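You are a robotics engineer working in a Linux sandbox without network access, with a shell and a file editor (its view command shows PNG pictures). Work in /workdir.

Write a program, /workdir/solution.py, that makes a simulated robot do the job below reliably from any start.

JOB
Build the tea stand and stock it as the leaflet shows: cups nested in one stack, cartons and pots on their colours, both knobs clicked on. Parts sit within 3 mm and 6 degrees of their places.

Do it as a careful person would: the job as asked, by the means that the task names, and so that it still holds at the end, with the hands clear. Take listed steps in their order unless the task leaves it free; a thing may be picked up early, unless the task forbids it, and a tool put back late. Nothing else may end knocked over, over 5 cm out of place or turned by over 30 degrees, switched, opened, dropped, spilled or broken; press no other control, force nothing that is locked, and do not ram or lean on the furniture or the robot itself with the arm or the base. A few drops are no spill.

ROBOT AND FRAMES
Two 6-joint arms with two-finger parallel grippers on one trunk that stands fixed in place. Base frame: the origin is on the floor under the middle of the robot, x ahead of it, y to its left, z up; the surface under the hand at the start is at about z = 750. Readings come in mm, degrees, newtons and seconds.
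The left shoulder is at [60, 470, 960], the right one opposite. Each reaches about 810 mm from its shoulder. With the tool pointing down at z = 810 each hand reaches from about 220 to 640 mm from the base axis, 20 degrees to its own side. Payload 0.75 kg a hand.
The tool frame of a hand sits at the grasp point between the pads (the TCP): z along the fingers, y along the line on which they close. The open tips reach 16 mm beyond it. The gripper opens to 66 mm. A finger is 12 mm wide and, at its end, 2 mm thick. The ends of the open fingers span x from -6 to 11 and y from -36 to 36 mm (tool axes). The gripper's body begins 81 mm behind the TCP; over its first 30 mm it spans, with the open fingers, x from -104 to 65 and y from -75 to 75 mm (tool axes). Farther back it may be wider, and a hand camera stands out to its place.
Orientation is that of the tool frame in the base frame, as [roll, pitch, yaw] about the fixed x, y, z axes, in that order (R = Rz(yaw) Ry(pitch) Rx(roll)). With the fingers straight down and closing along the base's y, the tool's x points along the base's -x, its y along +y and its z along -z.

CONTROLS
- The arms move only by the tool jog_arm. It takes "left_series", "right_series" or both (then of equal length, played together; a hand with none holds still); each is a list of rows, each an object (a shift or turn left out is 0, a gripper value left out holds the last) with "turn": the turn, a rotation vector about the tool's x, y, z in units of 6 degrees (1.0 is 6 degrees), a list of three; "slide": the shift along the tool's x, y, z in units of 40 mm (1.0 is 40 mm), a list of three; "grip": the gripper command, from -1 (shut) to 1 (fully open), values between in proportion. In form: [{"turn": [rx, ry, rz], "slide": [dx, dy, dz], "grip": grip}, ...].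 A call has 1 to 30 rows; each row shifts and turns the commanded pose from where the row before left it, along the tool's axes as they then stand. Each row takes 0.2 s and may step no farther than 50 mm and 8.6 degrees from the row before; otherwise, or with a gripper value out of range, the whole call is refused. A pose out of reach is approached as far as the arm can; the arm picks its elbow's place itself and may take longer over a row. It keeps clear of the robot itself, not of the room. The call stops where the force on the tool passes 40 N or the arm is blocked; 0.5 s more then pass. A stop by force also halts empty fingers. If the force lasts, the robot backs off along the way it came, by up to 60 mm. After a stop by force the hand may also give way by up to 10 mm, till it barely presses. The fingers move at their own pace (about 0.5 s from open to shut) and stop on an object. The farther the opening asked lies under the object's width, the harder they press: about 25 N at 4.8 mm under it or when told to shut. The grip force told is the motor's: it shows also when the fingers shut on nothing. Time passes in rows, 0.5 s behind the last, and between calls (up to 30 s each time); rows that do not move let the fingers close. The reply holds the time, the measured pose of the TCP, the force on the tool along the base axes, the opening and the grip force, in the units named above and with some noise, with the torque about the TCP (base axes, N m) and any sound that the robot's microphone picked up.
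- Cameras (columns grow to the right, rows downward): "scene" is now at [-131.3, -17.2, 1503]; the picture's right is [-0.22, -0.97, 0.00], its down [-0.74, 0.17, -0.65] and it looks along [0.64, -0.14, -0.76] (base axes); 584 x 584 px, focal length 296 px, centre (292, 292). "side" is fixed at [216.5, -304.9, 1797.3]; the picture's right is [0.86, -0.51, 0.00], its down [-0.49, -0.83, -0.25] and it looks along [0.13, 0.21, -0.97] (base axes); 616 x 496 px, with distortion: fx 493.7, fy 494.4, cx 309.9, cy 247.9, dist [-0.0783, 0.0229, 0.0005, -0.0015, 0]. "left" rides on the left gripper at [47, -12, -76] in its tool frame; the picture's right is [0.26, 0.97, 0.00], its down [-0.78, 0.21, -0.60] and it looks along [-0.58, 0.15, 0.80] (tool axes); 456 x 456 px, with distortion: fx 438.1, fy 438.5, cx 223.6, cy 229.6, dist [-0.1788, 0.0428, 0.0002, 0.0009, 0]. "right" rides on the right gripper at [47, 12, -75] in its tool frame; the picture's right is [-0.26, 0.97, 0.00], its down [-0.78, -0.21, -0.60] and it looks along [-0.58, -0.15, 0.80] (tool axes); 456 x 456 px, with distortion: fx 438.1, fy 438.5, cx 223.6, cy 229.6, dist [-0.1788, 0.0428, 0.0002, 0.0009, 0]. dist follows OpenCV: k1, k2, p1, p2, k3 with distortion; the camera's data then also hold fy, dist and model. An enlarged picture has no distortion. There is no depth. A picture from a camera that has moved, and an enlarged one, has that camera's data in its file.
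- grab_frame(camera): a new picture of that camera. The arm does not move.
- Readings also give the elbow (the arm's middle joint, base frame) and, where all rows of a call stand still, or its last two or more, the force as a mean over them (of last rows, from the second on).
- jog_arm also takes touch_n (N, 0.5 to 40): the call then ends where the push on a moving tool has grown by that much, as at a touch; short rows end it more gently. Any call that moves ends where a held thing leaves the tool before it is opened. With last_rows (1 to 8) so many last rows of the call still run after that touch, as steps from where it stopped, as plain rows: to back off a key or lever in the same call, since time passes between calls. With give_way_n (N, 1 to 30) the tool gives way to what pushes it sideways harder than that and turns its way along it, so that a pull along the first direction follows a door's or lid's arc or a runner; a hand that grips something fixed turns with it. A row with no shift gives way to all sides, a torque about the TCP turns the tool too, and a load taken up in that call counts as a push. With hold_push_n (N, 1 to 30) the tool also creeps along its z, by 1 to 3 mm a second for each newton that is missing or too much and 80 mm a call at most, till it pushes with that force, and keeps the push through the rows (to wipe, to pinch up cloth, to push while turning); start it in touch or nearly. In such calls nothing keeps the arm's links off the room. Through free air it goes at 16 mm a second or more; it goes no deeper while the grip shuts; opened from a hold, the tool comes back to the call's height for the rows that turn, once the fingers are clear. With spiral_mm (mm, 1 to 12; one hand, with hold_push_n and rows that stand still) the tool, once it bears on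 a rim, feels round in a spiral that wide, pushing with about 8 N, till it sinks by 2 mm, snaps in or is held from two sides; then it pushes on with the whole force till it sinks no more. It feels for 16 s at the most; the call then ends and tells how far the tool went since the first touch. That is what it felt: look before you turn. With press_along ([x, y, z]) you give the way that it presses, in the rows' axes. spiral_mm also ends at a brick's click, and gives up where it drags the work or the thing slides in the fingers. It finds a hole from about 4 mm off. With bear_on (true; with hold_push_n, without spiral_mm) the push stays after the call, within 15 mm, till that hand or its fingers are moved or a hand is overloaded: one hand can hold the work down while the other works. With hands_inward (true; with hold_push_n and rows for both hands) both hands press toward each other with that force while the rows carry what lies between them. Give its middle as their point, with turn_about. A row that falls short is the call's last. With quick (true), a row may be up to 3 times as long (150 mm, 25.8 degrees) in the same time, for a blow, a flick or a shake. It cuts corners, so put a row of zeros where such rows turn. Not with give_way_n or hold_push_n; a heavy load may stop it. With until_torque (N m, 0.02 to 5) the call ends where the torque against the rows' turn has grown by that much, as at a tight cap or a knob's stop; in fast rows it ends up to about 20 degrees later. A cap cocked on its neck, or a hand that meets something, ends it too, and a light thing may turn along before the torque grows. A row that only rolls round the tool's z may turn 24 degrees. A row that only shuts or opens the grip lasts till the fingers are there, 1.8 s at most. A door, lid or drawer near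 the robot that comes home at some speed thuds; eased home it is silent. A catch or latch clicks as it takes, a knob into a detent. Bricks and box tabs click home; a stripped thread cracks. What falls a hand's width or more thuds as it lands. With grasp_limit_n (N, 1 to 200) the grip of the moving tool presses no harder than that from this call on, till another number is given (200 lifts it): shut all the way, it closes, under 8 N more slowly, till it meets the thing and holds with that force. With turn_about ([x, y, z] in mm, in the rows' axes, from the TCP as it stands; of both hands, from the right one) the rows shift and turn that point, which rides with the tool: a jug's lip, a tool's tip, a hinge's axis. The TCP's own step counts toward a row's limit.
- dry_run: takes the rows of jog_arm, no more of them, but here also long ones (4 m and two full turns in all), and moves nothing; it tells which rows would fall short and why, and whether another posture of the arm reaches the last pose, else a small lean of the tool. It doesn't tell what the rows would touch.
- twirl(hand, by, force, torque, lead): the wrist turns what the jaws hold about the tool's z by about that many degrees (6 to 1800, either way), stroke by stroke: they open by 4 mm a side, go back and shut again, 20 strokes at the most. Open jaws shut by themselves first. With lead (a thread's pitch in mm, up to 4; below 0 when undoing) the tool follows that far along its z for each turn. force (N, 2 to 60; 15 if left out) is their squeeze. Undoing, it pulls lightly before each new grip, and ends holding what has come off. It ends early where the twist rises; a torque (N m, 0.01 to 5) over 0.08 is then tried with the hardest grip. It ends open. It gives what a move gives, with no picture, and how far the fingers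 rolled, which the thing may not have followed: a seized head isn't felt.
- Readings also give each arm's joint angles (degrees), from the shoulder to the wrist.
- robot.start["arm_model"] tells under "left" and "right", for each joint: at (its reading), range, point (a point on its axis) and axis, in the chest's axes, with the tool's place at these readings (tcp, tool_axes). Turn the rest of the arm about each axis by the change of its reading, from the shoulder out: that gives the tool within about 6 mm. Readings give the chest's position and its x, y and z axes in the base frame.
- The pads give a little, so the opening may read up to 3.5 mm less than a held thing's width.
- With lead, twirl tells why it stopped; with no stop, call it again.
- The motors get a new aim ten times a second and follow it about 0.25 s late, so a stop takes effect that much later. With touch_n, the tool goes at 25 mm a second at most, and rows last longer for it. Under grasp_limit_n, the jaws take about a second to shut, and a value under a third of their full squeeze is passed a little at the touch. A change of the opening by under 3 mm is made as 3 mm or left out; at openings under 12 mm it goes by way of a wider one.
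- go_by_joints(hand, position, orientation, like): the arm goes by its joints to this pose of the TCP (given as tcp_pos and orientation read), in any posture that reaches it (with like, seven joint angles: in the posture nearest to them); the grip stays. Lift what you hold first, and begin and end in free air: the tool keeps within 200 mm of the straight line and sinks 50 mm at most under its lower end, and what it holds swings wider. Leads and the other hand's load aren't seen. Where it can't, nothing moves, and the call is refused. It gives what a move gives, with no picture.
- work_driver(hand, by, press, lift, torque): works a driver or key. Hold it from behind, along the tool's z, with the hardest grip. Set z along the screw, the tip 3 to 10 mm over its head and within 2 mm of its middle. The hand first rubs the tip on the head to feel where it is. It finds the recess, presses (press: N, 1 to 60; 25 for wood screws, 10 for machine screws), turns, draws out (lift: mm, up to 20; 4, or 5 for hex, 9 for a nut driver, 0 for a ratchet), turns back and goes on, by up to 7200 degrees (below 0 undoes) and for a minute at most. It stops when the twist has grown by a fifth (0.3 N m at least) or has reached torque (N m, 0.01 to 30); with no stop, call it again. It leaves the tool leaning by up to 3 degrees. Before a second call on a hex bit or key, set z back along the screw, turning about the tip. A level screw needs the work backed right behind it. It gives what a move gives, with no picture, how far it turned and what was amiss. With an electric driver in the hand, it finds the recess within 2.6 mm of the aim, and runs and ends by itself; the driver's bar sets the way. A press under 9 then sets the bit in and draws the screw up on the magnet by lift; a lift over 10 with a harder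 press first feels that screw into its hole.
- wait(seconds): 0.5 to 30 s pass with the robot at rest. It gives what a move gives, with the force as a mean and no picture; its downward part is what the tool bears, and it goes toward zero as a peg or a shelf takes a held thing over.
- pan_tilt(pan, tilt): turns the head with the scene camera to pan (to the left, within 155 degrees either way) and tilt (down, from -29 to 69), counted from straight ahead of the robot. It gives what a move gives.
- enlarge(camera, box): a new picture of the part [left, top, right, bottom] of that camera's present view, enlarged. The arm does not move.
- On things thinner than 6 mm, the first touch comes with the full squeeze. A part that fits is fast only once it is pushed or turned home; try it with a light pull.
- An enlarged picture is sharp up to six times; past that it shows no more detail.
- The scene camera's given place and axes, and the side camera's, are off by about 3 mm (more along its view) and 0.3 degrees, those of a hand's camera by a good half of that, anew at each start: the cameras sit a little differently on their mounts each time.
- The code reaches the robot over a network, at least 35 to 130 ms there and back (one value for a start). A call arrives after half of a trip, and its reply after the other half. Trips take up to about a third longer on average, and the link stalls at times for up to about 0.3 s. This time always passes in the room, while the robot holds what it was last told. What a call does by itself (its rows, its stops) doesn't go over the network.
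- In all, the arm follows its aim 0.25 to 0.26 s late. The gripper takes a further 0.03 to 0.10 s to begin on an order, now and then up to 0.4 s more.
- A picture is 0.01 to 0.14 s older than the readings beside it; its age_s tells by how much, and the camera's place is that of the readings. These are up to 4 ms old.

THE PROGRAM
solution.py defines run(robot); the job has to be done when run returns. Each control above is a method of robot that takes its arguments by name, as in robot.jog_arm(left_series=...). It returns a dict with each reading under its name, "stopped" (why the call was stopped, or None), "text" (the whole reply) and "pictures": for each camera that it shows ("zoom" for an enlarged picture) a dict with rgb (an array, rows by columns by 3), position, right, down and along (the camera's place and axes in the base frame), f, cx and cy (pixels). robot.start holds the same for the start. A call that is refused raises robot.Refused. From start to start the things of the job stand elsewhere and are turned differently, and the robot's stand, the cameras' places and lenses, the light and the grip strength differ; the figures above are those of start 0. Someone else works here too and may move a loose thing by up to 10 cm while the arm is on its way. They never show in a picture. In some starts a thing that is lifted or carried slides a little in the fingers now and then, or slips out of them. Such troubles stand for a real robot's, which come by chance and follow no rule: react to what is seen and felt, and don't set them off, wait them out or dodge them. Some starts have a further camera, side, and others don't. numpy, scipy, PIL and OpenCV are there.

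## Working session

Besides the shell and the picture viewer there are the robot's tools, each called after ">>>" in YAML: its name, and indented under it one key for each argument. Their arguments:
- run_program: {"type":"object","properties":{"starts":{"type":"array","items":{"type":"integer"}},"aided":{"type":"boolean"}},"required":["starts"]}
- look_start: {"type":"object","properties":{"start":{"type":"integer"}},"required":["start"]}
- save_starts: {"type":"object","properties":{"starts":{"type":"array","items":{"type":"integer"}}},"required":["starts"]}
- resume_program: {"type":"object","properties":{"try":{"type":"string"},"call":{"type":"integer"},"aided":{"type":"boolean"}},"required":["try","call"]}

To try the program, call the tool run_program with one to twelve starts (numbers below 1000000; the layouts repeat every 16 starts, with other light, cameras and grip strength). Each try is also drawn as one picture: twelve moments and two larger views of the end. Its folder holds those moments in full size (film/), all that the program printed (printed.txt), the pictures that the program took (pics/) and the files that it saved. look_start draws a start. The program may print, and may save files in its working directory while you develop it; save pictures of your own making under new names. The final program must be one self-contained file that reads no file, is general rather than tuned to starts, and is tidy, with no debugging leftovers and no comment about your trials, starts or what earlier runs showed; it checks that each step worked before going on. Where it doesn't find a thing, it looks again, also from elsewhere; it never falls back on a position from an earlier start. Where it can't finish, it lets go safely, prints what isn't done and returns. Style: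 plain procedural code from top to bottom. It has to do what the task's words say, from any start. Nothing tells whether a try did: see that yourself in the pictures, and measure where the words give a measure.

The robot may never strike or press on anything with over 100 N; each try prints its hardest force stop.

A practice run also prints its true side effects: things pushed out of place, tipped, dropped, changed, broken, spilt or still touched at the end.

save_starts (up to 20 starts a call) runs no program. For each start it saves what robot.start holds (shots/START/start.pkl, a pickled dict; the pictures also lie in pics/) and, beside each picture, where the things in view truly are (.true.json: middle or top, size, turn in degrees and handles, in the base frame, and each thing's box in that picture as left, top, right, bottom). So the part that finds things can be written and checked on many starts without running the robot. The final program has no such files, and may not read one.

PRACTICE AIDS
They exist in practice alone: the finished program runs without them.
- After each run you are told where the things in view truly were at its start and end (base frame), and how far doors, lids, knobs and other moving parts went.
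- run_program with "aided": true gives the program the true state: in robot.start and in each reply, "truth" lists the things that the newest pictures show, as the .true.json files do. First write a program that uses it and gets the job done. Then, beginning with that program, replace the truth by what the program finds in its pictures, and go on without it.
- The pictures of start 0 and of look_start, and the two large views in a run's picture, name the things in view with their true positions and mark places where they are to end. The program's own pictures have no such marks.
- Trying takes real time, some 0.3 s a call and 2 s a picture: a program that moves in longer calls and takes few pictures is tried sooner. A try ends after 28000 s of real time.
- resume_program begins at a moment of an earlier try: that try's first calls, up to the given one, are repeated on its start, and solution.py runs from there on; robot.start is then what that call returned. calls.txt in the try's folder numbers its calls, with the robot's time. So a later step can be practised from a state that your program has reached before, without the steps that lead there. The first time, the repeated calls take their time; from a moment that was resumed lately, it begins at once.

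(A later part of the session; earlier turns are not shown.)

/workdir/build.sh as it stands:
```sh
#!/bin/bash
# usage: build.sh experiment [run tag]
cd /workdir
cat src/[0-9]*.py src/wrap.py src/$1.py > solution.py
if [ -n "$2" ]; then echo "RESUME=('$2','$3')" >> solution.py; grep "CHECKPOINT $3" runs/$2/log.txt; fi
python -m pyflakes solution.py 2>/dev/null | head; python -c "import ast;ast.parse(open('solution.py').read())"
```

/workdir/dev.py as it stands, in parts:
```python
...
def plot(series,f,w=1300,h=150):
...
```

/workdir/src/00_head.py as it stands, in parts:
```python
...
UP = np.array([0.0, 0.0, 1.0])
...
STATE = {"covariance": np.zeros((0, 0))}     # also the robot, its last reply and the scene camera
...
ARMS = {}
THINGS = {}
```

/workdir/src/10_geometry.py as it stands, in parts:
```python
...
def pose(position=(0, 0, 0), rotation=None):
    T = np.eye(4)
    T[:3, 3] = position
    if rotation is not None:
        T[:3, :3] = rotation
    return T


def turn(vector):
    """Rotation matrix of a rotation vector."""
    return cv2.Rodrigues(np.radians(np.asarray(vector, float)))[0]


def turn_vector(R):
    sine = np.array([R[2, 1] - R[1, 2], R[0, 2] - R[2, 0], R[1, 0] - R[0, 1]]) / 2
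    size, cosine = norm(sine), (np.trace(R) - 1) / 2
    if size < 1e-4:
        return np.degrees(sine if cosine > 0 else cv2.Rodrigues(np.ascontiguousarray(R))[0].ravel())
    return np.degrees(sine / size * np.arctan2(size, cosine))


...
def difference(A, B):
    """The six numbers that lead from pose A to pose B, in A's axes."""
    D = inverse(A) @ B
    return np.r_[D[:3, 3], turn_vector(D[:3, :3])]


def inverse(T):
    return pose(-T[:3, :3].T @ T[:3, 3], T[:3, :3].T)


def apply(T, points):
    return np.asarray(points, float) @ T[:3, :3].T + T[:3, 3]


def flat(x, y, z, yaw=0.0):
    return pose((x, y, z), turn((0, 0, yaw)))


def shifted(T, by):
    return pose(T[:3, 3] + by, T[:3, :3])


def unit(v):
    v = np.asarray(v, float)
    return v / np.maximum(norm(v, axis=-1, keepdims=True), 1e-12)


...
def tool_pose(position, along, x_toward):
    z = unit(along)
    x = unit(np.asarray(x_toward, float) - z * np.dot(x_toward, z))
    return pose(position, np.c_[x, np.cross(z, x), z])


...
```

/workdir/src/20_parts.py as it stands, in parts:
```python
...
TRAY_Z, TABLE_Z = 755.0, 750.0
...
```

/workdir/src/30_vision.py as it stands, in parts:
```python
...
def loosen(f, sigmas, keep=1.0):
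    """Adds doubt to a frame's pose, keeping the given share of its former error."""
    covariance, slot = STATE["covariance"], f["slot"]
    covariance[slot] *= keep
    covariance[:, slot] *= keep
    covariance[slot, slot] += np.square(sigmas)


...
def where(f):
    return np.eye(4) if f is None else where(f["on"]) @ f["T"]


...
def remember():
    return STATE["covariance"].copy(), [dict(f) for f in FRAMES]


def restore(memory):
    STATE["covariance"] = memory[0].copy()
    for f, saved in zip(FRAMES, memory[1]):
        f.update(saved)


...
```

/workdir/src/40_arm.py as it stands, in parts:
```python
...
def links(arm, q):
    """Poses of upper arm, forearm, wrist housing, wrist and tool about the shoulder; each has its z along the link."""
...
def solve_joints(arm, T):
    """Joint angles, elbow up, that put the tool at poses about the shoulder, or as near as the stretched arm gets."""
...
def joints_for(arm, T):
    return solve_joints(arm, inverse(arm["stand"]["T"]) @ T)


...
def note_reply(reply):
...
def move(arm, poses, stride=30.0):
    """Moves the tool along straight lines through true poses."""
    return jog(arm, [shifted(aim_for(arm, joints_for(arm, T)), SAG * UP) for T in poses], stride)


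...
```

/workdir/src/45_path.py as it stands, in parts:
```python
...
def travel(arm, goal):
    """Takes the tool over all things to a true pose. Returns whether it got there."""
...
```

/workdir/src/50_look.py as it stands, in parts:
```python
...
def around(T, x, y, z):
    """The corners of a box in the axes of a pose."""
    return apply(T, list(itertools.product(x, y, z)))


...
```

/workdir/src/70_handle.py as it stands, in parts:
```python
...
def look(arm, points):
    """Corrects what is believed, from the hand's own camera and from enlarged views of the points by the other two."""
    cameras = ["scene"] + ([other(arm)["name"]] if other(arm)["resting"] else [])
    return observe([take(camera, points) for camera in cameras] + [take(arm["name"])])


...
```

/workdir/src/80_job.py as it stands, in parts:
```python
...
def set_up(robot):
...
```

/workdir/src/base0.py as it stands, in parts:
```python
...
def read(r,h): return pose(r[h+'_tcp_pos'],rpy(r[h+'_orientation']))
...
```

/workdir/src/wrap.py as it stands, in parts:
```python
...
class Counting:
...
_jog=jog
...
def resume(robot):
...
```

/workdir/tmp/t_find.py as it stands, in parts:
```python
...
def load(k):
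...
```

```bash
cd /workdir; cat > src/e9.py <<'EOF'
RESUME=None
def run(robot):
    robot=Counting(robot); resume(robot); arm=ARMS['right']; B=where(THINGS['base']); arm['resting']=False
    travel(arm,tool_pose(apply(B,(0,0,90)),(0.2,0.2,-1),B[:3,0]))
    pts=around(B,(-160,160),(-60,60),(0,60)); look(arm,pts); look(arm,pts)
    rq=lambda T: solve_joints(arm,inverse(arm['shoulder'])@T)
    A=lambda q: arm['shoulder']@links(arm,q)[-1]
    q0=rq(arm['aim']); out=[]; hyst=[]
    def go(q,rows):
        a=rq(arm['aim']); _jog(arm,[A(x) for x in np.linspace(a,q,rows+1)[1:]])
    for j,s in enumerate((.12,.2,.3,.2,.2,.25)):
        e=np.eye(6)[j]; go(q0-14*s*e,5); go(q0,8); k=0; rec=[]
        for d,n,rows in ((1,4,1),(-1,14,1),(1,14,5)):
            for _ in range(n):
                k+=d; go(q0+k*s*e,rows); rec.append((k*s,rq(arm['reading'])-q0,arm['reading'][:3,3].copy(),rows))
        out.append(rec)
        m=remember(); two=[]
        for sg in (1,-1):
            go(q0+sg*14*s*e,5); go(q0,8)
            loosen(arm['tool'],(1.5,1.5,1.5,.5,.5,.5)); b=where(arm['tool']); look(arm,pts); c=where(arm['tool'])
            two.append(np.r_[c[:3,3]-b[:3,3],turn_vector(c[:3,:3]@b[:3,:3].T)]); restore(m); note_reply(STATE['reply'])
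        print(j,two[0]-two[1])
    print(q0)
    pickle.dump(out,open('ramp.pkl','wb'))
EOF
./build.sh e9 021_start0 00
```

```text
[32 t79 c31] CHECKPOINT 00
```

>>> resume_program:
  try: "021_start0"
  call: 32

```text
start 0: the program ran to its end; ended at 387 s after 271 calls; force stops 0; side effects: none; picture: runs/022_start0/film.png
truly, at the start (base frame, mm): stand base middle [467.0, -141.0, 768.0], turned -91.0 degrees; long wall middle [374.0, -139.0, 783.0], turned -91.0 degrees; long wall middle [321.0, -139.0, 783.0], turned -91.0 degrees; short divider middle [515.0, -347.0, 788.0], turned -91.0 degrees; short divider middle [514.0, -387.0, 788.0], turned -91.0 degrees; tall end panel middle [514.0, -427.0, 833.0], turned -91.0 degrees; tall end panel middle [513.0, -467.0, 833.0], turned -91.0 degrees; top rail middle [570.0, -142.0, 776.0], turned -91.0 degrees; small tea cup middle [321.0, 199.0, 786.0], turned -145.0 degrees; small tea cup middle [441.0, 175.0, 786.0], turned -91.0 degrees; small tea cup middle [548.0, 196.0, 786.0], turned 22.0 degrees; small tea cup middle [355.0, 57.0, 786.0], turned 1.0 degrees; small tea cup middle [429.0, 82.0, 786.0], turned -91.0 degrees; tea carton middle [392.0, -405.0, 794.0], turned -91.0 degrees; tea carton middle [391.0, -465.0, 794.0], turned -91.0 degrees; tea carton middle [410.0, -345.0, 794.0], turned 149.0 degrees
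truly, at the end (base frame, mm): stand base middle [467.0, -141.0, 768.0], turned -91.0 degrees; long wall middle [374.0, -139.0, 783.0], turned -91.0 degrees; long wall middle [321.0, -139.0, 783.0], turned -91.0 degrees; short divider middle [515.0, -347.0, 788.0], turned -91.0 degrees; short divider middle [514.0, -387.0, 788.0], turned -91.0 degrees; tall end panel middle [514.0, -427.0, 833.0], turned -91.0 degrees; tall end panel middle [513.0, -467.0, 833.0], turned -91.0 degrees; top rail middle [570.0, -142.0, 776.0], turned -91.0 degrees; small tea cup middle [321.0, 199.0, 786.0], turned -145.0 degrees; small tea cup middle [441.0, 175.0, 786.0], turned -91.0 degrees; small tea cup middle [548.0, 196.0, 786.0], turned 22.0 degrees; small tea cup middle [355.0, 57.0, 786.0], turned 1.0 degrees; small tea cup middle [429.0, 82.0, 786.0], turned -91.0 degrees; tea carton middle [392.0, -405.0, 794.0], turned -91.0 degrees; tea carton middle [391.0, -465.0, 794.0], turned -91.0 degrees; tea carton middle [410.0, -345.0, 794.0], turned 149.0 degrees
0 [ 0.25  0.08  0.05  0.04 -0.02 -0.03]
1 [ 0.1  -0.21  0.49 -0.03 -0.12  0.  ]
2 [-0.2  -0.1   0.23  0.02  0.07  0.04]
3 [ 0.26 -0.7  -0.14 -0.22 -0.19  0.13]
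4 [ 0.   -0.1  -0.01 -0.04 -0.04  0.01]
5 [-0.28 -0.08 -0.43  0.01  0.1   0.07]
[ 38.2   43.15  75.6    1.83  47.03 -55.85]
```

```bash
cd /workdir; export OMP_NUM_THREADS=1 OPENBLAS_NUM_THREADS=1; cat > tmp/t9.py <<'EOF'
exec(open('/workdir/dev.py').read())
out=pickle.load(open('runs/022_start0/ramp.pkl','rb'))
S=[]
for j,rec in enumerate(out):
    a=np.array([r[0] for r in rec]); q=np.array([r[1] for r in rec]); p=np.array([r[2] for r in rec])
    S.append(('joint %d: aim(black) reading(red)'%j,np.arange(len(a)),[a,q[:,j]]))
    d=p-p.mean(0); ax=np.linalg.svd(d)[2][0]
    print(j,'mm steps',' '.join('%.1f'%x for x in abs(np.diff(d@ax))))
plot(S,'tmp/a.png',w=900,h=150)
EOF
python tmp/t9.py
```

```text
0 mm steps 1.2 0.2 0.9 0.4 0.0 0.1 0.0 0.6 0.9 0.4 2.0 1.3 0.3 0.2 0.6 2.7 0.1 0.5 0.4 0.1 0.0 1.5 0.8 0.7 1.0 1.7 0.6 1.1 1.1 1.9 0.5
1 mm steps 5.4 0.2 0.0 2.2 0.3 0.1 0.3 0.6 0.1 0.3 0.0 4.3 0.7 2.3 1.3 2.2 0.9 1.5 0.5 0.3 0.5 0.7 0.5 0.3 0.5 2.7 1.7 0.3 0.5 2.6 5.0
2 mm steps 1.2 2.8 0.6 0.7 0.3 0.7 2.8 2.0 3.0 1.4 1.7 2.7 2.8 3.0 1.3 5.0 1.6 0.6 1.4 0.6 4.3 1.4 2.2 0.3 3.2 2.3 0.7 2.4 1.0 2.0 2.6
3 mm steps 0.3 0.1 0.0 0.0 0.0 0.1 0.0 0.1 2.0 0.0 0.3 0.0 0.1 0.1 1.4 1.4 0.0 0.0 0.0 0.1 1.0 0.0 1.5 0.2 0.2 1.0 0.2 0.6 1.3 0.1 1.5
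4 mm steps 1.2 0.1 0.1 0.1 0.0 0.1 1.3 0.1 0.4 3.3 0.1 0.9 0.5 2.9 0.1 0.0 1.0 0.3 0.2 0.5 2.0 0.2 0.6 0.1 2.0 0.7 0.4 0.6 2.3 0.1 1.0
5 mm steps 0.4 0.1 0.1 0.0 0.1 0.7 0.0 0.0 0.4 0.0 0.7 0.1 0.0 0.5 1.0 0.0 0.4 0.1 1.0 0.1 0.3 0.0 1.0 0.1 0.6 0.1 0.8 0.6 0.0 0.2 0.0
```

View /workdir/tmp/a.png

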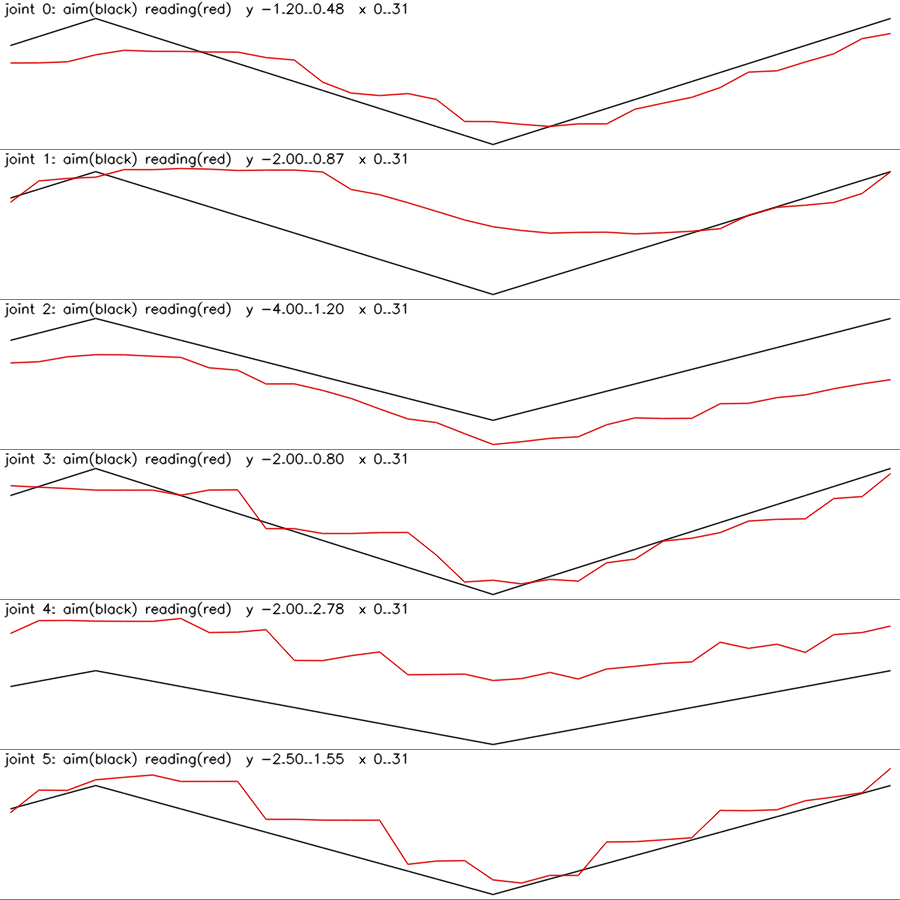

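```bash
cd /workdir; cat > src/e10.py <<'EOF'
RESUME=None
def run(robot):
    robot=Counting(robot); resume(robot); arm=ARMS['right']; B=where(THINGS['base']); arm['resting']=False
    travel(arm,tool_pose(apply(B,(0,0,90)),(0.2,0.2,-1),B[:3,0]))
    A0=shifted(arm['reading'],3*UP); rad=unit((A0[:3,3]-arm['shoulder'][:3,3])*(1,1,0)); tan=np.cross(UP,rad)
    out=[]
    def go(T):
        a=arm['aim']; d=difference(a,T); arm['aim']=T
        r=robot.jog_arm(right_series=[{'slide':(d[:3]/40).tolist(),'turn':(d[3:]/6).tolist()},{},{},{}]); note_reply(r)
        return r
    go(A0)
    for name,f in (('tan',lambda k:shifted(A0,.3*k*tan)),('rad',lambda k:shifted(A0,.3*k*rad)),('z',lambda k:shifted(A0,.6*k*UP)),('roll',lambda k:A0@flat(0,0,0,.12*k))):
        rec=[]
        for k in list(range(0,8))+list(range(8,-8,-1))+list(range(-8,1)):
            r=go(f(k)); rec.append((k,{a:b for a,b in r.items() if a.startswith('right') or a=='text'},arm['reading']))
        out.append((name,rec))
    pickle.dump((out,rad,tan,A0),open('ramp.pkl','wb'))
EOF
./build.sh e10 021_start0 00
```

```text
[32 t79 c31] CHECKPOINT 00
```

>>> resume_program:
  try: "021_start0"
  call: 32

```text
start 0: the program ran to its end; ended at 266 s after 134 calls; force stops 0; side effects: none; picture: runs/023_start0/film.png
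truly, at the start (base frame, mm): stand base middle [467.0, -141.0, 768.0], turned -91.0 degrees; long wall middle [374.0, -139.0, 783.0], turned -91.0 degrees; long wall middle [321.0, -139.0, 783.0], turned -91.0 degrees; short divider middle [515.0, -347.0, 788.0], turned -91.0 degrees; short divider middle [514.0, -387.0, 788.0], turned -91.0 degrees; tall end panel middle [514.0, -427.0, 833.0], turned -91.0 degrees; tall end panel middle [513.0, -467.0, 833.0], turned -91.0 degrees; top rail middle [570.0, -142.0, 776.0], turned -91.0 degrees; small tea cup middle [321.0, 199.0, 786.0], turned -145.0 degrees; small tea cup middle [441.0, 175.0, 786.0], turned -91.0 degrees; small tea cup middle [548.0, 196.0, 786.0], turned 22.0 degrees; small tea cup middle [355.0, 57.0, 786.0], turned 1.0 degrees; small tea cup middle [429.0, 82.0, 786.0], turned -91.0 degrees; tea carton middle [392.0, -405.0, 794.0], turned -91.0 degrees; tea carton middle [391.0, -465.0, 794.0], turned -91.0 degrees; tea carton middle [410.0, -345.0, 794.0], turned 149.0 degrees
truly, at the end (base frame, mm): stand base middle [467.0, -141.0, 768.0], turned -91.0 degrees; long wall middle [374.0, -139.0, 783.0], turned -91.0 degrees; long wall middle [321.0, -139.0, 783.0], turned -91.0 degrees; short divider middle [515.0, -347.0, 788.0], turned -91.0 degrees; short divider middle [514.0, -387.0, 788.0], turned -91.0 degrees; tall end panel middle [514.0, -427.0, 833.0], turned -91.0 degrees; tall end panel middle [513.0, -467.0, 833.0], turned -91.0 degrees; top rail middle [570.0, -142.0, 776.0], turned -91.0 degrees; small tea cup middle [321.0, 199.0, 786.0], turned -145.0 degrees; small tea cup middle [441.0, 175.0, 786.0], turned -91.0 degrees; small tea cup middle [548.0, 196.0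, 786.0], turned 22.0 degrees; small tea cup middle [355.0, 57.0, 786.0], turned 1.0 degrees; small tea cup middle [429.0, 82.0, 786.0], turned -91.0 degrees; tea carton middle [392.0, -405.0, 794.0], turned -91.0 degrees; tea carton middle [391.0, -465.0, 794.0], turned -91.0 degrees; tea carton middle [410.0, -345.0, 794.0], turned 149.0 degrees
```

```bash
cd /workdir; export OMP_NUM_THREADS=1 OPENBLAS_NUM_THREADS=1; cat > tmp/t9.py <<'EOF'
exec(open('/workdir/dev.py').read())
out,rad,tan,A0=pickle.load(open('runs/023_start0/ramp.pkl','rb'))
print(out[0][1][3][1]['text'])
S=[]
for (name,rec),ax,s in zip(out,(tan,rad,UP,A0[:3,2]),(.3,.3,.6,.12)):
    k=np.array([r[0] for r in rec])*s; i=np.arange(len(k))
    F=np.array([r[1]['right_ft_torque' if name=='roll' else 'right_contact_force'] for r in rec])@ax
    p=np.array([difference(A0,r[2])[5] if name=='roll' else (r[2][:3,3]-A0[:3,3])@ax for r in rec])
    S.append((name+': aim(black) reading(red)',i,[k,p])); S.append((name+' force',i,[-F]))
plot(S,'tmp/a.png',w=900,h=125)
EOF
python tmp/t9.py
```

```text
time_s: 92.3
left_tcp_pos: [342.8, 259.8, 1038.5]
left_orientation: [-139.3, 18.0, 134.2]
left_contact_force: [1.2, -0.9, -0.7]
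left_mean force: [1.34, -0.29, -0.52]
left_ft_torque: [0.04, 0.06, 0.07]
left_gripper_width: 66.0
left_finger_force: 0.1
left_joint angles: [14.1, 0.9, 0.0, 103.9, 42.7, 87.5, -45.2]
left_elbow: [122.2, 454.0, 1259.1]
right_tcp_pos: [464.4, -145.0, 846.4]
right_orientation: [-169.4, 8.9, -86.2]
right_contact_force: [-1.2, -1.3, -0.3]
right_mean force: [-0.58, -1.08, -0.67]
right_ft_torque: [0.09, -0.07, 0.05]
right_gripper_width: 66.0
right_finger_force: 0.0
right_joint angles: [38.3, 31.7, 0.0, 87.0, 1.6, 47.7, -55.6]
right_elbow: [223.1, -341.0, 1184.1]
right joints allow a turn about the tool's z of: [230.0, -120.0]
chest position: [-0.2, 0.0, 959.8]
chest axes: [[1.0, 0.0, 0.0], [0.0, 1.0, 0.0], [0.0, 0.0, 1.0]]
head pan, tilt: [-12.8, 49.4]
```

View /workdir/tmp/a.png

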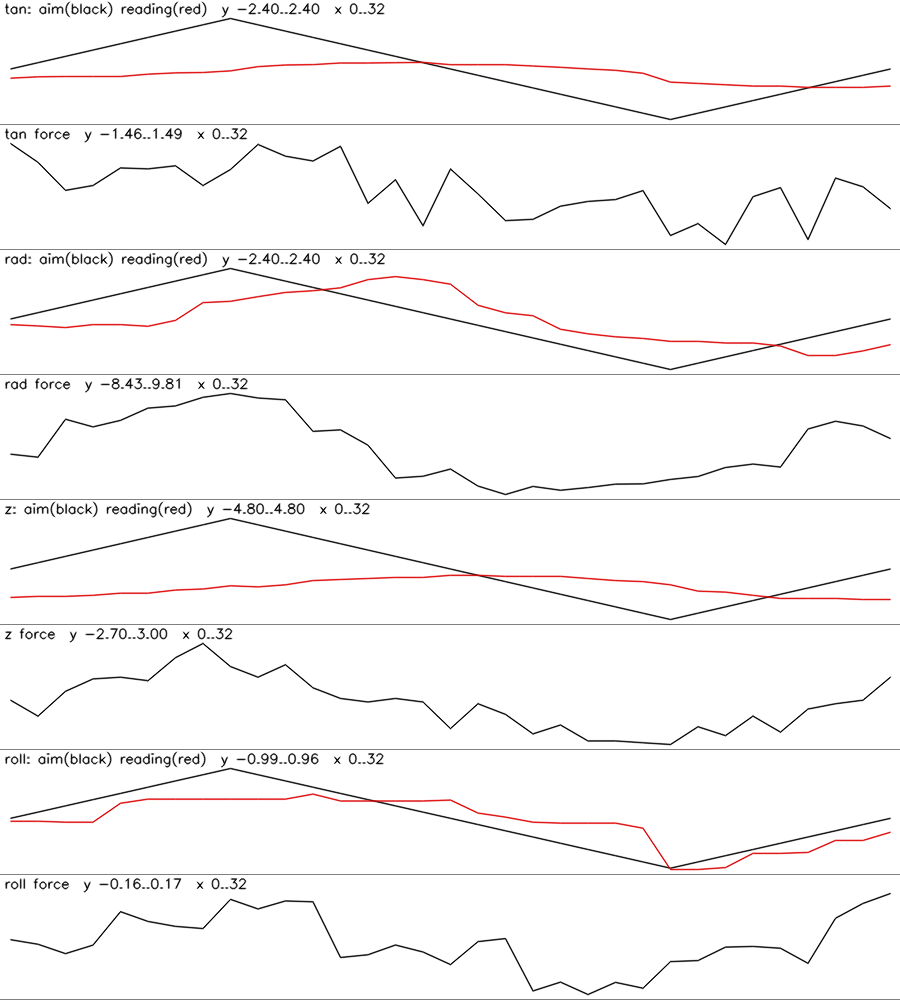

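```bash
cd /workdir; cat > src/e11.py <<'EOF'
RESUME=None
def run(robot):
    robot=Counting(robot); set_up(robot); STATE['floor']=TRAY_Z+160; out=[]
    for arm in ARMS.values(): travel(arm,tool_pose((300,arm['side']*520,1080),-UP,(-1,0,0)))
    for arm in ARMS.values():
        s=arm['side']; h=arm['name']
        rq=lambda T: solve_joints(arm,inverse(arm['shoulder'])@T)
        A=lambda q: arm['shoulder']@links(arm,q)[-1]
        for p,z in (((330,s*330,980),(0,0,-1)),((460,s*140,980),(.2,-s*.2,-1)),((520,s*-10,980),(.4,-s*.4,-1))):
            T=tool_pose(p,z,(0,s,0)); travel(arm,T); q0=rq(arm['aim']); rec=[]
            for rep in range(2):
              for sg in (1,-1):
                e=np.array([1,1,-1,1,1,1])*(1 if rep==0 else np.array([1,1,-1,-1,-1,-1]))
                _jog(arm,[A(q0-sg*3.5*e*f) for f in (.5,1,1,.8,.6,.4,.2,0)],45)
                r1=rq(arm['reading']); r=robot.wait(seconds=.5); note_reply(r)
                rec.append((sg*e,r1-q0,np.r_[r[h+'_mean force'],r[h+'_ft_torque']],arm['reading']))
            J=np.array([(lambda D:np.r_[(D[:3,3]-A(q0)[:3,3])/1000,np.radians(turn_vector(D[:3,:3]@A(q0)[:3,:3].T))])(A(q0+.01*x))/np.radians(.01) for x in np.eye(6)])
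            out.append((h,q0,J,rec))
        travel(arm,tool_pose((300,arm['side']*520,1080),-UP,(-1,0,0)))
    pickle.dump(out,open('band.pkl','wb'))
EOF
./build.sh e11
```

```text
(no output)
```

>>> run_program:
  starts: [1,2,4,5]

```text
start 1: the program ran to its end; ended at 130 s after 65 calls; force stops 0; side effects: none; picture: runs/024_start1/film.png
truly, at the start (base frame, mm): stand base middle [566.0, -49.0, 768.0], turned -89.0 degrees; long wall middle [473.0, -50.0, 783.0], turned -89.0 degrees; long wall middle [420.0, -51.0, 783.0], turned -89.0 degrees; short divider middle [620.0, -253.0, 788.0], turned -89.0 degrees; short divider middle [620.0, -293.0, 788.0], turned -89.0 degrees; tall end panel middle [620.0, -333.0, 833.0], turned -89.0 degrees; tall end panel middle [621.0, -373.0, 833.0], turned -89.0 degrees; top rail middle [669.0, -48.0, 776.0], turned -89.0 degrees; small tea cup middle [432.0, 265.0, 786.0], turned -89.0 degrees; small tea cup middle [534.0, 293.0, 786.0], turned -93.0 degrees; small tea cup middle [653.0, 290.0, 786.0], turned 34.0 degrees; small tea cup middle [428.0, 172.0, 786.0], turned -89.0 degrees; small tea cup middle [523.0, 173.0, 786.0], turned -89.0 degrees; tea carton middle [513.0, -317.0, 794.0], turned -26.0 degrees; tea carton middle [499.0, -375.0, 794.0], turned -89.0 degrees; tea carton middle [498.0, -255.0, 794.0], turned -89.0 degrees
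truly, at the end (base frame, mm): stand base middle [566.0, -49.0, 768.0], turned -89.0 degrees; long wall middle [473.0, -50.0, 783.0], turned -89.0 degrees; long wall middle [420.0, -51.0, 783.0], turned -89.0 degrees; short divider middle [620.0, -253.0, 788.0], turned -89.0 degrees; short divider middle [620.0, -293.0, 788.0], turned -89.0 degrees; tall end panel middle [620.0, -333.0, 833.0], turned -89.0 degrees; tall end panel middle [621.0, -373.0, 833.0], turned -89.0 degrees; top rail middle [669.0, -48.0, 776.0], turned -89.0 degrees; small tea cup middle [432.0, 265.0, 786.0], turned -89.0 degrees; small tea cup middle [534.0, 293.0, 786.0], turned -93.0 degrees; small tea cup middle [653.0, 290.0, 786.0], turned 34.0 degrees; small tea cup middle [428.0, 172.0, 786.0], turned -89.0 degrees; small tea cup middle [523.0, 173.0, 786.0], turned -89.0 degrees; tea carton middle [513.0, -317.0, 794.0], turned -26.0 degrees; tea carton middle [499.0, -375.0, 794.0], turned -89.0 degrees; tea carton middle [498.0, -255.0, 794.0], turned -89.0 degrees

start 2: the program ran to its end; ended at 134 s after 64 calls; force stops 0; side effects: none; picture: runs/024_start2/film.png
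truly, at the start (base frame, mm): stand base middle [481.0, -142.0, 768.0], turned -90.0 degrees; long wall middle [388.0, -142.0, 783.0], turned -90.0 degrees; long wall middle [335.0, -142.0, 783.0], turned -90.0 degrees; short divider middle [533.0, -347.0, 788.0], turned -90.0 degrees; short divider middle [533.0, -387.0, 788.0], turned -90.0 degrees; tall end panel middle [534.0, -427.0, 833.0], turned -90.0 degrees; tall end panel middle [534.0, -467.0, 833.0], turned -90.0 degrees; top rail middle [584.0, -141.0, 776.0], turned -90.0 degrees; small tea cup middle [319.0, 178.0, 786.0], turned 171.0 degrees; small tea cup middle [450.0, 200.0, 786.0], turned 152.0 degrees; small tea cup middle [542.0, 196.0, 786.0], turned 6.0 degrees; small tea cup middle [345.0, 80.0, 786.0], turned -90.0 degrees; small tea cup middle [440.0, 80.0, 786.0], turned -90.0 degrees; tea carton middle [336.0, -462.0, 794.0], turned 58.0 degrees; tea carton middle [350.0, -526.0, 789.0], turned -91.0 degrees; tea carton middle [411.0, -347.0, 794.0], turned -90.0 degrees
truly, at the end (base frame, mm): stand base middle [481.0, -142.0, 768.0], turned -90.0 degrees; long wall middle [388.0, -142.0, 783.0], turned -90.0 degrees; long wall middle [335.0, -142.0, 783.0], turned -90.0 degrees; short divider middle [533.0, -347.0, 788.0], turned -90.0 degrees; short divider middle [533.0, -387.0, 788.0], turned -90.0 degrees; tall end panel middle [534.0, -427.0, 833.0], turned -90.0 degrees; tall end panel middle [534.0, -467.0, 833.0], turned -90.0 degrees; top rail middle [584.0, -141.0, 776.0], turned -90.0 degrees; small tea cup middle [319.0, 178.0, 786.0], turned 171.0 degrees; small tea cup middle [450.0, 200.0, 786.0], turned 152.0 degrees; small tea cup middle [542.0, 196.0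, 786.0], turned 6.0 degrees; small tea cup middle [345.0, 80.0, 786.0], turned -90.0 degrees; small tea cup middle [440.0, 80.0, 786.0], turned -90.0 degrees; tea carton middle [336.0, -462.0, 794.0], turned 58.0 degrees; tea carton middle [350.0, -526.0, 789.0], turned -91.0 degrees; tea carton middle [411.0, -347.0, 794.0], turned -90.0 degrees

start 4: the program ran to its end; ended at 133 s after 66 calls; force stops 0; side effects: none; picture: runs/024_start4/film.png
truly, at the start (base frame, mm): stand base middle [534.0, 10.0, 768.0], turned -90.0 degrees; long wall middle [441.0, 10.0, 783.0], turned -90.0 degrees; long wall middle [388.0, 10.0, 783.0], turned -90.0 degrees; short divider middle [585.0, -195.0, 788.0], turned -90.0 degrees; short divider middle [585.0, -235.0, 788.0], turned -90.0 degrees; tall end panel middle [585.0, -275.0, 833.0], turned -90.0 degrees; tall end panel middle [585.0, -315.0, 833.0], turned -90.0 degrees; top rail middle [637.0, 10.0, 776.0], turned -90.0 degrees; small tea cup middle [403.0, 325.0, 786.0], turned -90.0 degrees; small tea cup middle [503.0, 325.0, 786.0], turned -90.0 degrees; small tea cup middle [632.0, 348.0, 786.0], turned -171.0 degrees; small tea cup middle [412.0, 218.0, 786.0], turned 105.0 degrees; small tea cup middle [493.0, 232.0, 786.0], turned -90.0 degrees; tea carton middle [463.0, -255.0, 794.0], turned -90.0 degrees; tea carton middle [479.0, -322.0, 794.0], turned 141.0 degrees; tea carton middle [482.0, -192.0, 794.0], turned 135.0 degrees
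truly, at the end (base frame, mm): stand base middle [534.0, 10.0, 768.0], turned -90.0 degrees; long wall middle [441.0, 10.0, 783.0], turned -90.0 degrees; long wall middle [388.0, 10.0, 783.0], turned -90.0 degrees; short divider middle [585.0, -195.0, 788.0], turned -90.0 degrees; short divider middle [585.0, -235.0, 788.0], turned -90.0 degrees; tall end panel middle [585.0, -275.0, 833.0], turned -90.0 degrees; tall end panel middle [585.0, -315.0, 833.0], turned -90.0 degrees; top rail middle [637.0, 10.0, 776.0], turned -90.0 degrees; small tea cup middle [403.0, 325.0, 786.0], turned -90.0 degrees; small tea cup middle [503.0, 325.0, 786.0], turned -90.0 degrees; small tea cup middle [632.0, 348.0, 786.0], turned -171.0 degrees; small tea cup middle [412.0, 218.0, 786.0], turned 105.0 degrees; small tea cup middle [493.0, 232.0, 786.0], turned -90.0 degrees; tea carton middle [463.0, -255.0, 794.0], turned -90.0 degrees; tea carton middle [479.0, -322.0, 794.0], turned 141.0 degrees; tea carton middle [482.0, -192.0, 794.0], turned 135.0 degrees

start 5: the program ran to its end; ended at 133 s after 65 calls; force stops 0; side effects: none; picture: runs/024_start5/film.png
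truly, at the start (base frame, mm): stand base middle [516.0, -138.0, 768.0], turned -91.0 degrees; long wall middle [423.0, -135.0, 783.0], turned -91.0 degrees; long wall middle [370.0, -134.0, 783.0], turned -91.0 degrees; short divider middle [562.0, -344.0, 788.0], turned -91.0 degrees; short divider middle [561.0, -384.0, 788.0], turned -91.0 degrees; tall end panel middle [560.0, -424.0, 833.0], turned -91.0 degrees; tall end panel middle [559.0, -464.0, 833.0], turned -91.0 degrees; top rail middle [619.0, -140.0, 776.0], turned -91.0 degrees; small tea cup middle [412.0, 204.0, 786.0], turned 165.0 degrees; small tea cup middle [493.0, 178.0, 786.0], turned -91.0 degrees; small tea cup middle [607.0, 189.0, 786.0], turned 53.0 degrees; small tea cup middle [363.0, 84.0, 786.0], turned 170.0 degrees; small tea cup middle [470.0, 79.0, 786.0], turned 51.0 degrees; tea carton middle [438.0, -401.0, 794.0], turned -91.0 degrees; tea carton middle [437.0, -461.0, 794.0], turned -91.0 degrees; tea carton middle [440.0, -341.0, 794.0], turned -91.0 degrees
truly, at the end (base frame, mm): stand base middle [516.0, -138.0, 768.0], turned -91.0 degrees; long wall middle [423.0, -135.0, 783.0], turned -91.0 degrees; long wall middle [370.0, -134.0, 783.0], turned -91.0 degrees; short divider middle [562.0, -344.0, 788.0], turned -91.0 degrees; short divider middle [561.0, -384.0, 788.0], turned -91.0 degrees; tall end panel middle [560.0, -424.0, 833.0], turned -91.0 degrees; tall end panel middle [559.0, -464.0, 833.0], turned -91.0 degrees; top rail middle [619.0, -140.0, 776.0], turned -91.0 degrees; small tea cup middle [412.0, 204.0, 786.0], turned 165.0 degrees; small tea cup middle [493.0, 178.0, 786.0], turned -91.0 degrees; small tea cup middle [607.0, 189.0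, 786.0], turned 53.0 degrees; small tea cup middle [363.0, 84.0, 786.0], turned 170.0 degrees; small tea cup middle [470.0, 79.0, 786.0], turned 51.0 degrees; tea carton middle [438.0, -401.0, 794.0], turned -91.0 degrees; tea carton middle [437.0, -461.0, 794.0], turned -91.0 degrees; tea carton middle [440.0, -341.0, 794.0], turned -91.0 degrees
```

```bash
cd /workdir; export OMP_NUM_THREADS=1 OPENBLAS_NUM_THREADS=1; cat > tmp/t10.py <<'EOF'
exec(open('/workdir/dev.py').read())
f=lambda v:' '.join('%5.2f'%x for x in v)
K=[]
for d in sorted(glob.glob('runs/024_*')):
    for h,q0,J,rec in pickle.load(open(d+'/band.pkl','rb')):
        e=np.array([r[0] for r in rec]); o=np.array([r[1] for r in rec]); tau=np.array([J@r[2] for r in rec])
        w=-(e*o).mean(0); fr=-(e*tau).mean(0); K.append(np.r_[w,fr])
        print(d[-2:],h[0],'w',f(w),'| centre',f(o.mean(0)),'| fric',f(fr))
K=np.array(K); print('k Nm/rad',K[:,6:].mean(0)/np.radians(K[:,:6].mean(0)))
EOF
python tmp/t10.py
```

```text
t1 l w  0.29  0.47  0.44  0.19  0.07  0.29 | centre  0.54 -0.17  0.34 -0.84 -0.24  0.77 | fric  0.15  0.45  1.82  0.15 -0.64  0.12
t1 l w  0.23  0.87  0.44  0.27  0.07  0.38 | centre  0.19  0.24  0.19 -0.50  0.10  0.31 | fric  0.27  0.80  2.33  0.12 -1.23  0.14
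t1 l w  0.20  0.62  0.37  0.16  0.12  0.45 | centre  0.11  0.93 -0.62 -0.35  0.67  0.10 | fric  0.25  0.30  1.85  0.13 -1.62  0.14
t1 r w  0.32  0.42  0.53  0.12  0.13  0.26 | centre  0.05 -0.11  0.28  0.45 -0.15 -0.08 | fric  0.31  0.39  2.02  0.13 -0.76  0.12
t1 r w  0.39  0.61  0.56  0.38  0.17  0.05 | centre -0.12  0.23  0.20  0.27  0.09 -0.06 | fric  0.28  0.83  2.48  0.13 -1.31  0.12
t1 r w  0.30  0.95 -0.32  0.19 -0.23  0.31 | centre -0.01  1.85 -2.49  0.10  1.73 -0.01 | fric  0.20 -0.09 -0.53  0.07  0.50  0.08
t2 l w  0.24  0.46  0.49  0.15  0.22  0.17 | centre  0.35 -0.35  0.36 -0.73 -0.23  0.45 | fric  0.24  0.34  1.96  0.16 -0.65  0.10
t2 l w  0.19  0.69  0.37  0.04  0.13  0.35 | centre  0.15  0.21  0.22 -0.37 -0.10  0.25 | fric  0.24  0.59  2.67  0.11 -1.38  0.12
t2 l w  0.21  0.25  0.40  0.19  0.21  0.22 | centre  0.11  1.49 -1.87 -0.21  1.11  0.04 | fric  0.18  0.17  0.53  0.10 -0.42  0.09
t2 r w  0.16  0.44  0.49  0.16  0.07  0.30 | centre  0.01 -0.07  0.13 -0.26 -0.21  0.04 | fric  0.20  0.45  1.81  0.09 -0.62  0.08
t2 r w  0.24  0.71  0.66  0.08  0.28  0.46 | centre  0.09  0.43  0.05 -0.58  0.09  0.13 | fric  0.16  0.84  2.43  0.16 -1.27  0.14
t2 r w  0.29  0.91 -0.82  0.21 -0.51  0.38 | centre  0.07  2.32 -2.77 -0.53  1.85 -0.17 | fric  0.23 -0.35 -0.33  0.13  0.28  0.14
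t4 l w  0.30  0.46  0.70  0.09  0.25  0.62 | centre  0.18 -0.02  0.17 -0.44 -0.12  0.15 | fric  0.23  0.39  2.17  0.10 -0.84  0.09
t4 l w  0.37  0.84  0.58  0.21  0.29  0.22 | centre  0.31  0.26  0.11 -0.48  0.05  0.32 | fric  0.29  0.99  2.33  0.19 -1.24  0.16
t4 l w  0.24 -0.05  1.67  0.06  0.78  0.30 | centre -0.00  1.57 -2.08  0.06  1.50 -0.08 | fric  0.23 -0.29  2.31  0.16 -2.18  0.14
t4 r w  0.34  0.57  0.29  0.24  0.04  0.20 | centre -0.27  0.03  0.34  0.64 -0.27 -0.52 | fric  0.28  0.42  1.51  0.11 -0.54  0.09
t4 r w  0.16  0.81  0.40  0.23  0.13  0.23 | centre -0.14  0.42 -0.04  0.58  0.33 -0.35 | fric  0.30  0.80  1.89  0.18 -0.98  0.13
t4 r w  0.32  0.51  0.26  0.17 -0.02  0.22 | centre -0.05  1.88 -2.26  0.35  1.37 -0.03 | fric  0.21  0.70  2.22  0.10 -1.90  0.12
t5 l w  0.33  0.48  0.49  0.24  0.11  0.06 | centre  0.46 -0.27  0.48 -0.89 -0.30  0.71 | fric  0.29  0.43  1.87  0.14 -0.65  0.12
t5 l w  0.27  0.84  0.55  0.33  0.20  0.12 | centre  0.18 -0.02  0.48 -0.52 -0.02  0.28 | fric  0.30  0.88  2.52  0.14 -1.30  0.12
t5 l w  0.08  0.71 -0.24  0.16 -0.15  0.33 | centre  0.03  0.42  0.19 -0.14  0.14 -0.08 | fric  0.14  0.39 -0.00  0.16 -0.09  0.12
t5 r w  0.32  0.60  0.53  0.16  0.15  0.32 | centre  0.16  0.09  0.09 -0.05 -0.04  0.17 | fric  0.28  0.37  1.93  0.14 -0.71  0.07
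t5 r w  0.23  0.74  0.25  0.19 -0.00  0.25 | centre  0.02  0.54 -0.19 -0.30  0.29  0.11 | fric  0.17  0.74  2.76  0.12 -1.47  0.10
t5 r w  0.21  0.55  0.09  0.16  0.06  0.29 | centre  0.03  2.04 -2.67 -0.30  1.97 -0.17 | fric  0.28  0.34 -0.27  0.14  0.25  0.10
k Nm/rad [  52.52   43.26  251.21   41.22 -471.98   23.19]
```

```bash
cd /workdir; cat > src/e12.py <<'EOF'
RESUME=None
BAND=np.array([0.26,0.65,0.5,0.17,0.14,0.27])
P={}
def inch(arm,point,shift,spin=np.zeros(3)):
    tool=where(arm['tool']); R=turn(spin)@tool[:3,:3]
    goal=pose(apply(tool,point)+shift-R@point,R)
    want=joints_for(arm,goal)-joints_for(arm,tool)
    lag=np.clip(arm['lag']+want/P['soft'],-1,1) if P['soft'] else np.where(abs(want)>.015,np.sign(want),arm['lag'])
    if P['soft']: lag=np.where(want*lag<0,0,lag)
    q=solve_joints(arm,inverse(arm['shoulder'])@arm['aim'])+want+P['band']*BAND*(lag-arm['lag'])
    arm['lag']=lag
    aim=arm['shoulder']@links(arm,q)[-1]
    aims=[aim]
    if P['ex'] and norm(aim[:3,3]-arm['aim'][:3,3])<2.4: aims=[shifted(aim,3*UP),aim]
    if P['ex']==2: aims=[shifted(aim,2.5*UP),aim]
    return _jog(arm,aims,12)
def run(robot):
    robot=Counting(robot); set_up(robot); STATE['floor']=TRAY_Z+160; out=[]
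    for arm in ARMS.values(): travel(arm,tool_pose((300,arm['side']*520,1080),-UP,(-1,0,0)))
    arm=ARMS['right']; s=-1; rnd=np.random.default_rng(int(robot.start['right_tcp_pos'][0]*10)); pt=np.array([0,0,65.])
    for ps in (dict(band=0,ex=1,soft=0,g=.7),dict(band=.6,ex=1,soft=0,g=.7),dict(band=.85,ex=1,soft=0,g=.6),dict(band=.85,ex=1,soft=.05,g=.6),dict(band=.85,ex=0,soft=.05,g=.6),dict(band=.85,ex=2,soft=.05,g=.6)):
      P.update(ps)
      for p,z in (((400,s*250,1000),(0,0,-1)),((460,s*140,1000),(.2,-s*.2,-1)),((520,s*60,1000),(.4,-s*.4,-1))):
        T=tool_pose(p,z,(0,s,0)); travel(arm,shifted(T,50*UP)); q=arm['q']; move(arm,[T]); arm['lag']=np.sign(arm['q']-q)
        target=apply(T,pt); rec=[]
        def go(dz,tag):
            tool=where(arm['tool']); e=target-apply(tool,pt); sp=turn_vector(T[:3,:3]@tool[:3,:3].T)
            sp=np.sign(sp)*np.maximum(abs(sp)-.15,0)*.6
            inch(arm,pt,np.r_[P['g']*e[:2],dz],sp); t2=where(arm['tool'])
            rad=unit((T[:3,3]-arm['shoulder'][:3,3])*(1,1,0)); e=apply(t2,pt)-target
            rec.append((tag,e@rad,e@np.cross(UP,rad),apply(t2,pt)[2]-apply(tool,pt)[2],dz,norm(turn_vector(T[:3,:3]@t2[:3,:3].T))))
        for dz in (8,5,4,3,2.5): go(-dz,'a')
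        for rep in range(2):
            target=target+np.r_[rnd.normal(size=2)*.8,0]
            for dz in (0,0,0): go(dz,'h')
            for dz in (1.5,2.5): go(-dz,'d')
            go(3,'u')
        out.append((dict(P),p,rec))
    pickle.dump(out,open('servo.pkl','wb'))
EOF
./build.sh e12
cat > tmp/t11.py <<'EOF'
exec(open('/workdir/dev.py').read())
acc={}
for d in sorted(glob.glob('runs/%s_*'%sys.argv[1])):
    for P,p,rec in pickle.load(open(d+'/servo.pkl','rb')):
        acc.setdefault(str(P),[]).append([r[1:] for r in rec]); tags=[r[0] for r in rec]
f=lambda v:' '.join('%4.1f'%x for x in v)
print('     '+'    '.join(tags))
for k,v in acc.items():
    v=np.array(v); print(k)
    print('rad',f(np.sqrt((v[...,0]**2).mean(0)))); print('tan',f(np.sqrt((v[...,1]**2).mean(0)))); print('dz ',f(v[...,2].mean(0))); print('ang',f(v[...,4].mean(0)))
EOF
```

```text
(no output)
```

>>> run_program:
  starts: [2,4]

```text
start 2: the program ran to its end; ended at 381 s after 355 calls; force stops 0; side effects: none; picture: runs/025_start2/film.png
truly, at the start (base frame, mm): stand base middle [481.0, -142.0, 768.0], turned -90.0 degrees; long wall middle [388.0, -142.0, 783.0], turned -90.0 degrees; long wall middle [335.0, -142.0, 783.0], turned -90.0 degrees; short divider middle [533.0, -347.0, 788.0], turned -90.0 degrees; short divider middle [533.0, -387.0, 788.0], turned -90.0 degrees; tall end panel middle [534.0, -427.0, 833.0], turned -90.0 degrees; tall end panel middle [534.0, -467.0, 833.0], turned -90.0 degrees; top rail middle [584.0, -141.0, 776.0], turned -90.0 degrees; small tea cup middle [319.0, 178.0, 786.0], turned 171.0 degrees; small tea cup middle [450.0, 200.0, 786.0], turned 152.0 degrees; small tea cup middle [542.0, 196.0, 786.0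], turned 6.0 degrees; small tea cup middle [345.0, 80.0, 786.0], turned -90.0 degrees; small tea cup middle [440.0, 80.0, 786.0], turned -90.0 degrees; tea carton middle [336.0, -462.0, 794.0], turned 58.0 degrees; tea carton middle [350.0, -526.0, 789.0], turned -91.0 degrees; tea carton middle [411.0, -347.0, 794.0], turned -90.0 degrees
truly, at the end (base frame, mm): stand base middle [481.0, -142.0, 768.0], turned -90.0 degrees; long wall middle [388.0, -142.0, 783.0], turned -90.0 degrees; long wall middle [335.0, -142.0, 783.0], turned -90.0 degrees; short divider middle [533.0, -347.0, 788.0], turned -90.0 degrees; short divider middle [533.0, -387.0, 788.0], turned -90.0 degrees; tall end panel middle [534.0, -427.0, 833.0], turned -90.0 degrees; tall end panel middle [534.0, -467.0, 833.0], turned -90.0 degrees; top rail middle [584.0, -141.0, 776.0], turned -90.0 degrees; small tea cup middle [319.0, 178.0, 786.0], turned 171.0 degrees; small tea cup middle [450.0, 200.0, 786.0], turned 152.0 degrees; small tea cup middle [542.0, 196.0, 786.0], turned 6.0 degrees; small tea cup middle [345.0, 80.0, 786.0], turned -90.0 degrees; small tea cup middle [440.0, 80.0, 786.0], turned -90.0 degrees; tea carton middle [336.0, -462.0, 794.0], turned 58.0 degrees; tea carton middle [350.0, -526.0, 789.0], turned -91.0 degrees; tea carton middle [411.0, -347.0, 794.0], turned -90.0 degrees

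start 4: the program ran to its end; ended at 355 s after 357 calls; force stops 0; side effects: none; picture: runs/025_start4/film.png
truly, at the start (base frame, mm): stand base middle [534.0, 10.0, 768.0], turned -90.0 degrees; long wall middle [441.0, 10.0, 783.0], turned -90.0 degrees; long wall middle [388.0, 10.0, 783.0], turned -90.0 degrees; short divider middle [585.0, -195.0, 788.0], turned -90.0 degrees; short divider middle [585.0, -235.0, 788.0], turned -90.0 degrees; tall end panel middle [585.0, -275.0, 833.0], turned -90.0 degrees; tall end panel middle [585.0, -315.0, 833.0], turned -90.0 degrees; top rail middle [637.0, 10.0, 776.0], turned -90.0 degrees; small tea cup middle [403.0, 325.0, 786.0], turned -90.0 degrees; small tea cup middle [503.0, 325.0, 786.0], turned -90.0 degrees; small tea cup middle [632.0, 348.0, 786.0], turned -171.0 degrees; small tea cup middle [412.0, 218.0, 786.0], turned 105.0 degrees; small tea cup middle [493.0, 232.0, 786.0], turned -90.0 degrees; tea carton middle [463.0, -255.0, 794.0], turned -90.0 degrees; tea carton middle [479.0, -322.0, 794.0], turned 141.0 degrees; tea carton middle [482.0, -192.0, 794.0], turned 135.0 degrees
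truly, at the end (base frame, mm): stand base middle [534.0, 10.0, 768.0], turned -90.0 degrees; long wall middle [441.0, 10.0, 783.0], turned -90.0 degrees; long wall middle [388.0, 10.0, 783.0], turned -90.0 degrees; short divider middle [585.0, -195.0, 788.0], turned -90.0 degrees; short divider middle [585.0, -235.0, 788.0], turned -90.0 degrees; tall end panel middle [585.0, -275.0, 833.0], turned -90.0 degrees; tall end panel middle [585.0, -315.0, 833.0], turned -90.0 degrees; top rail middle [637.0, 10.0, 776.0], turned -90.0 degrees; small tea cup middle [403.0, 325.0, 786.0], turned -90.0 degrees; small tea cup middle [503.0, 325.0, 786.0], turned -90.0 degrees; small tea cup middle [632.0, 348.0, 786.0], turned -171.0 degrees; small tea cup middle [412.0, 218.0, 786.0], turned 105.0 degrees; small tea cup middle [493.0, 232.0, 786.0], turned -90.0 degrees; tea carton middle [463.0, -255.0, 794.0], turned -90.0 degrees; tea carton middle [479.0, -322.0, 794.0], turned 141.0 degrees; tea carton middle [482.0, -192.0, 794.0], turned 135.0 degrees
```

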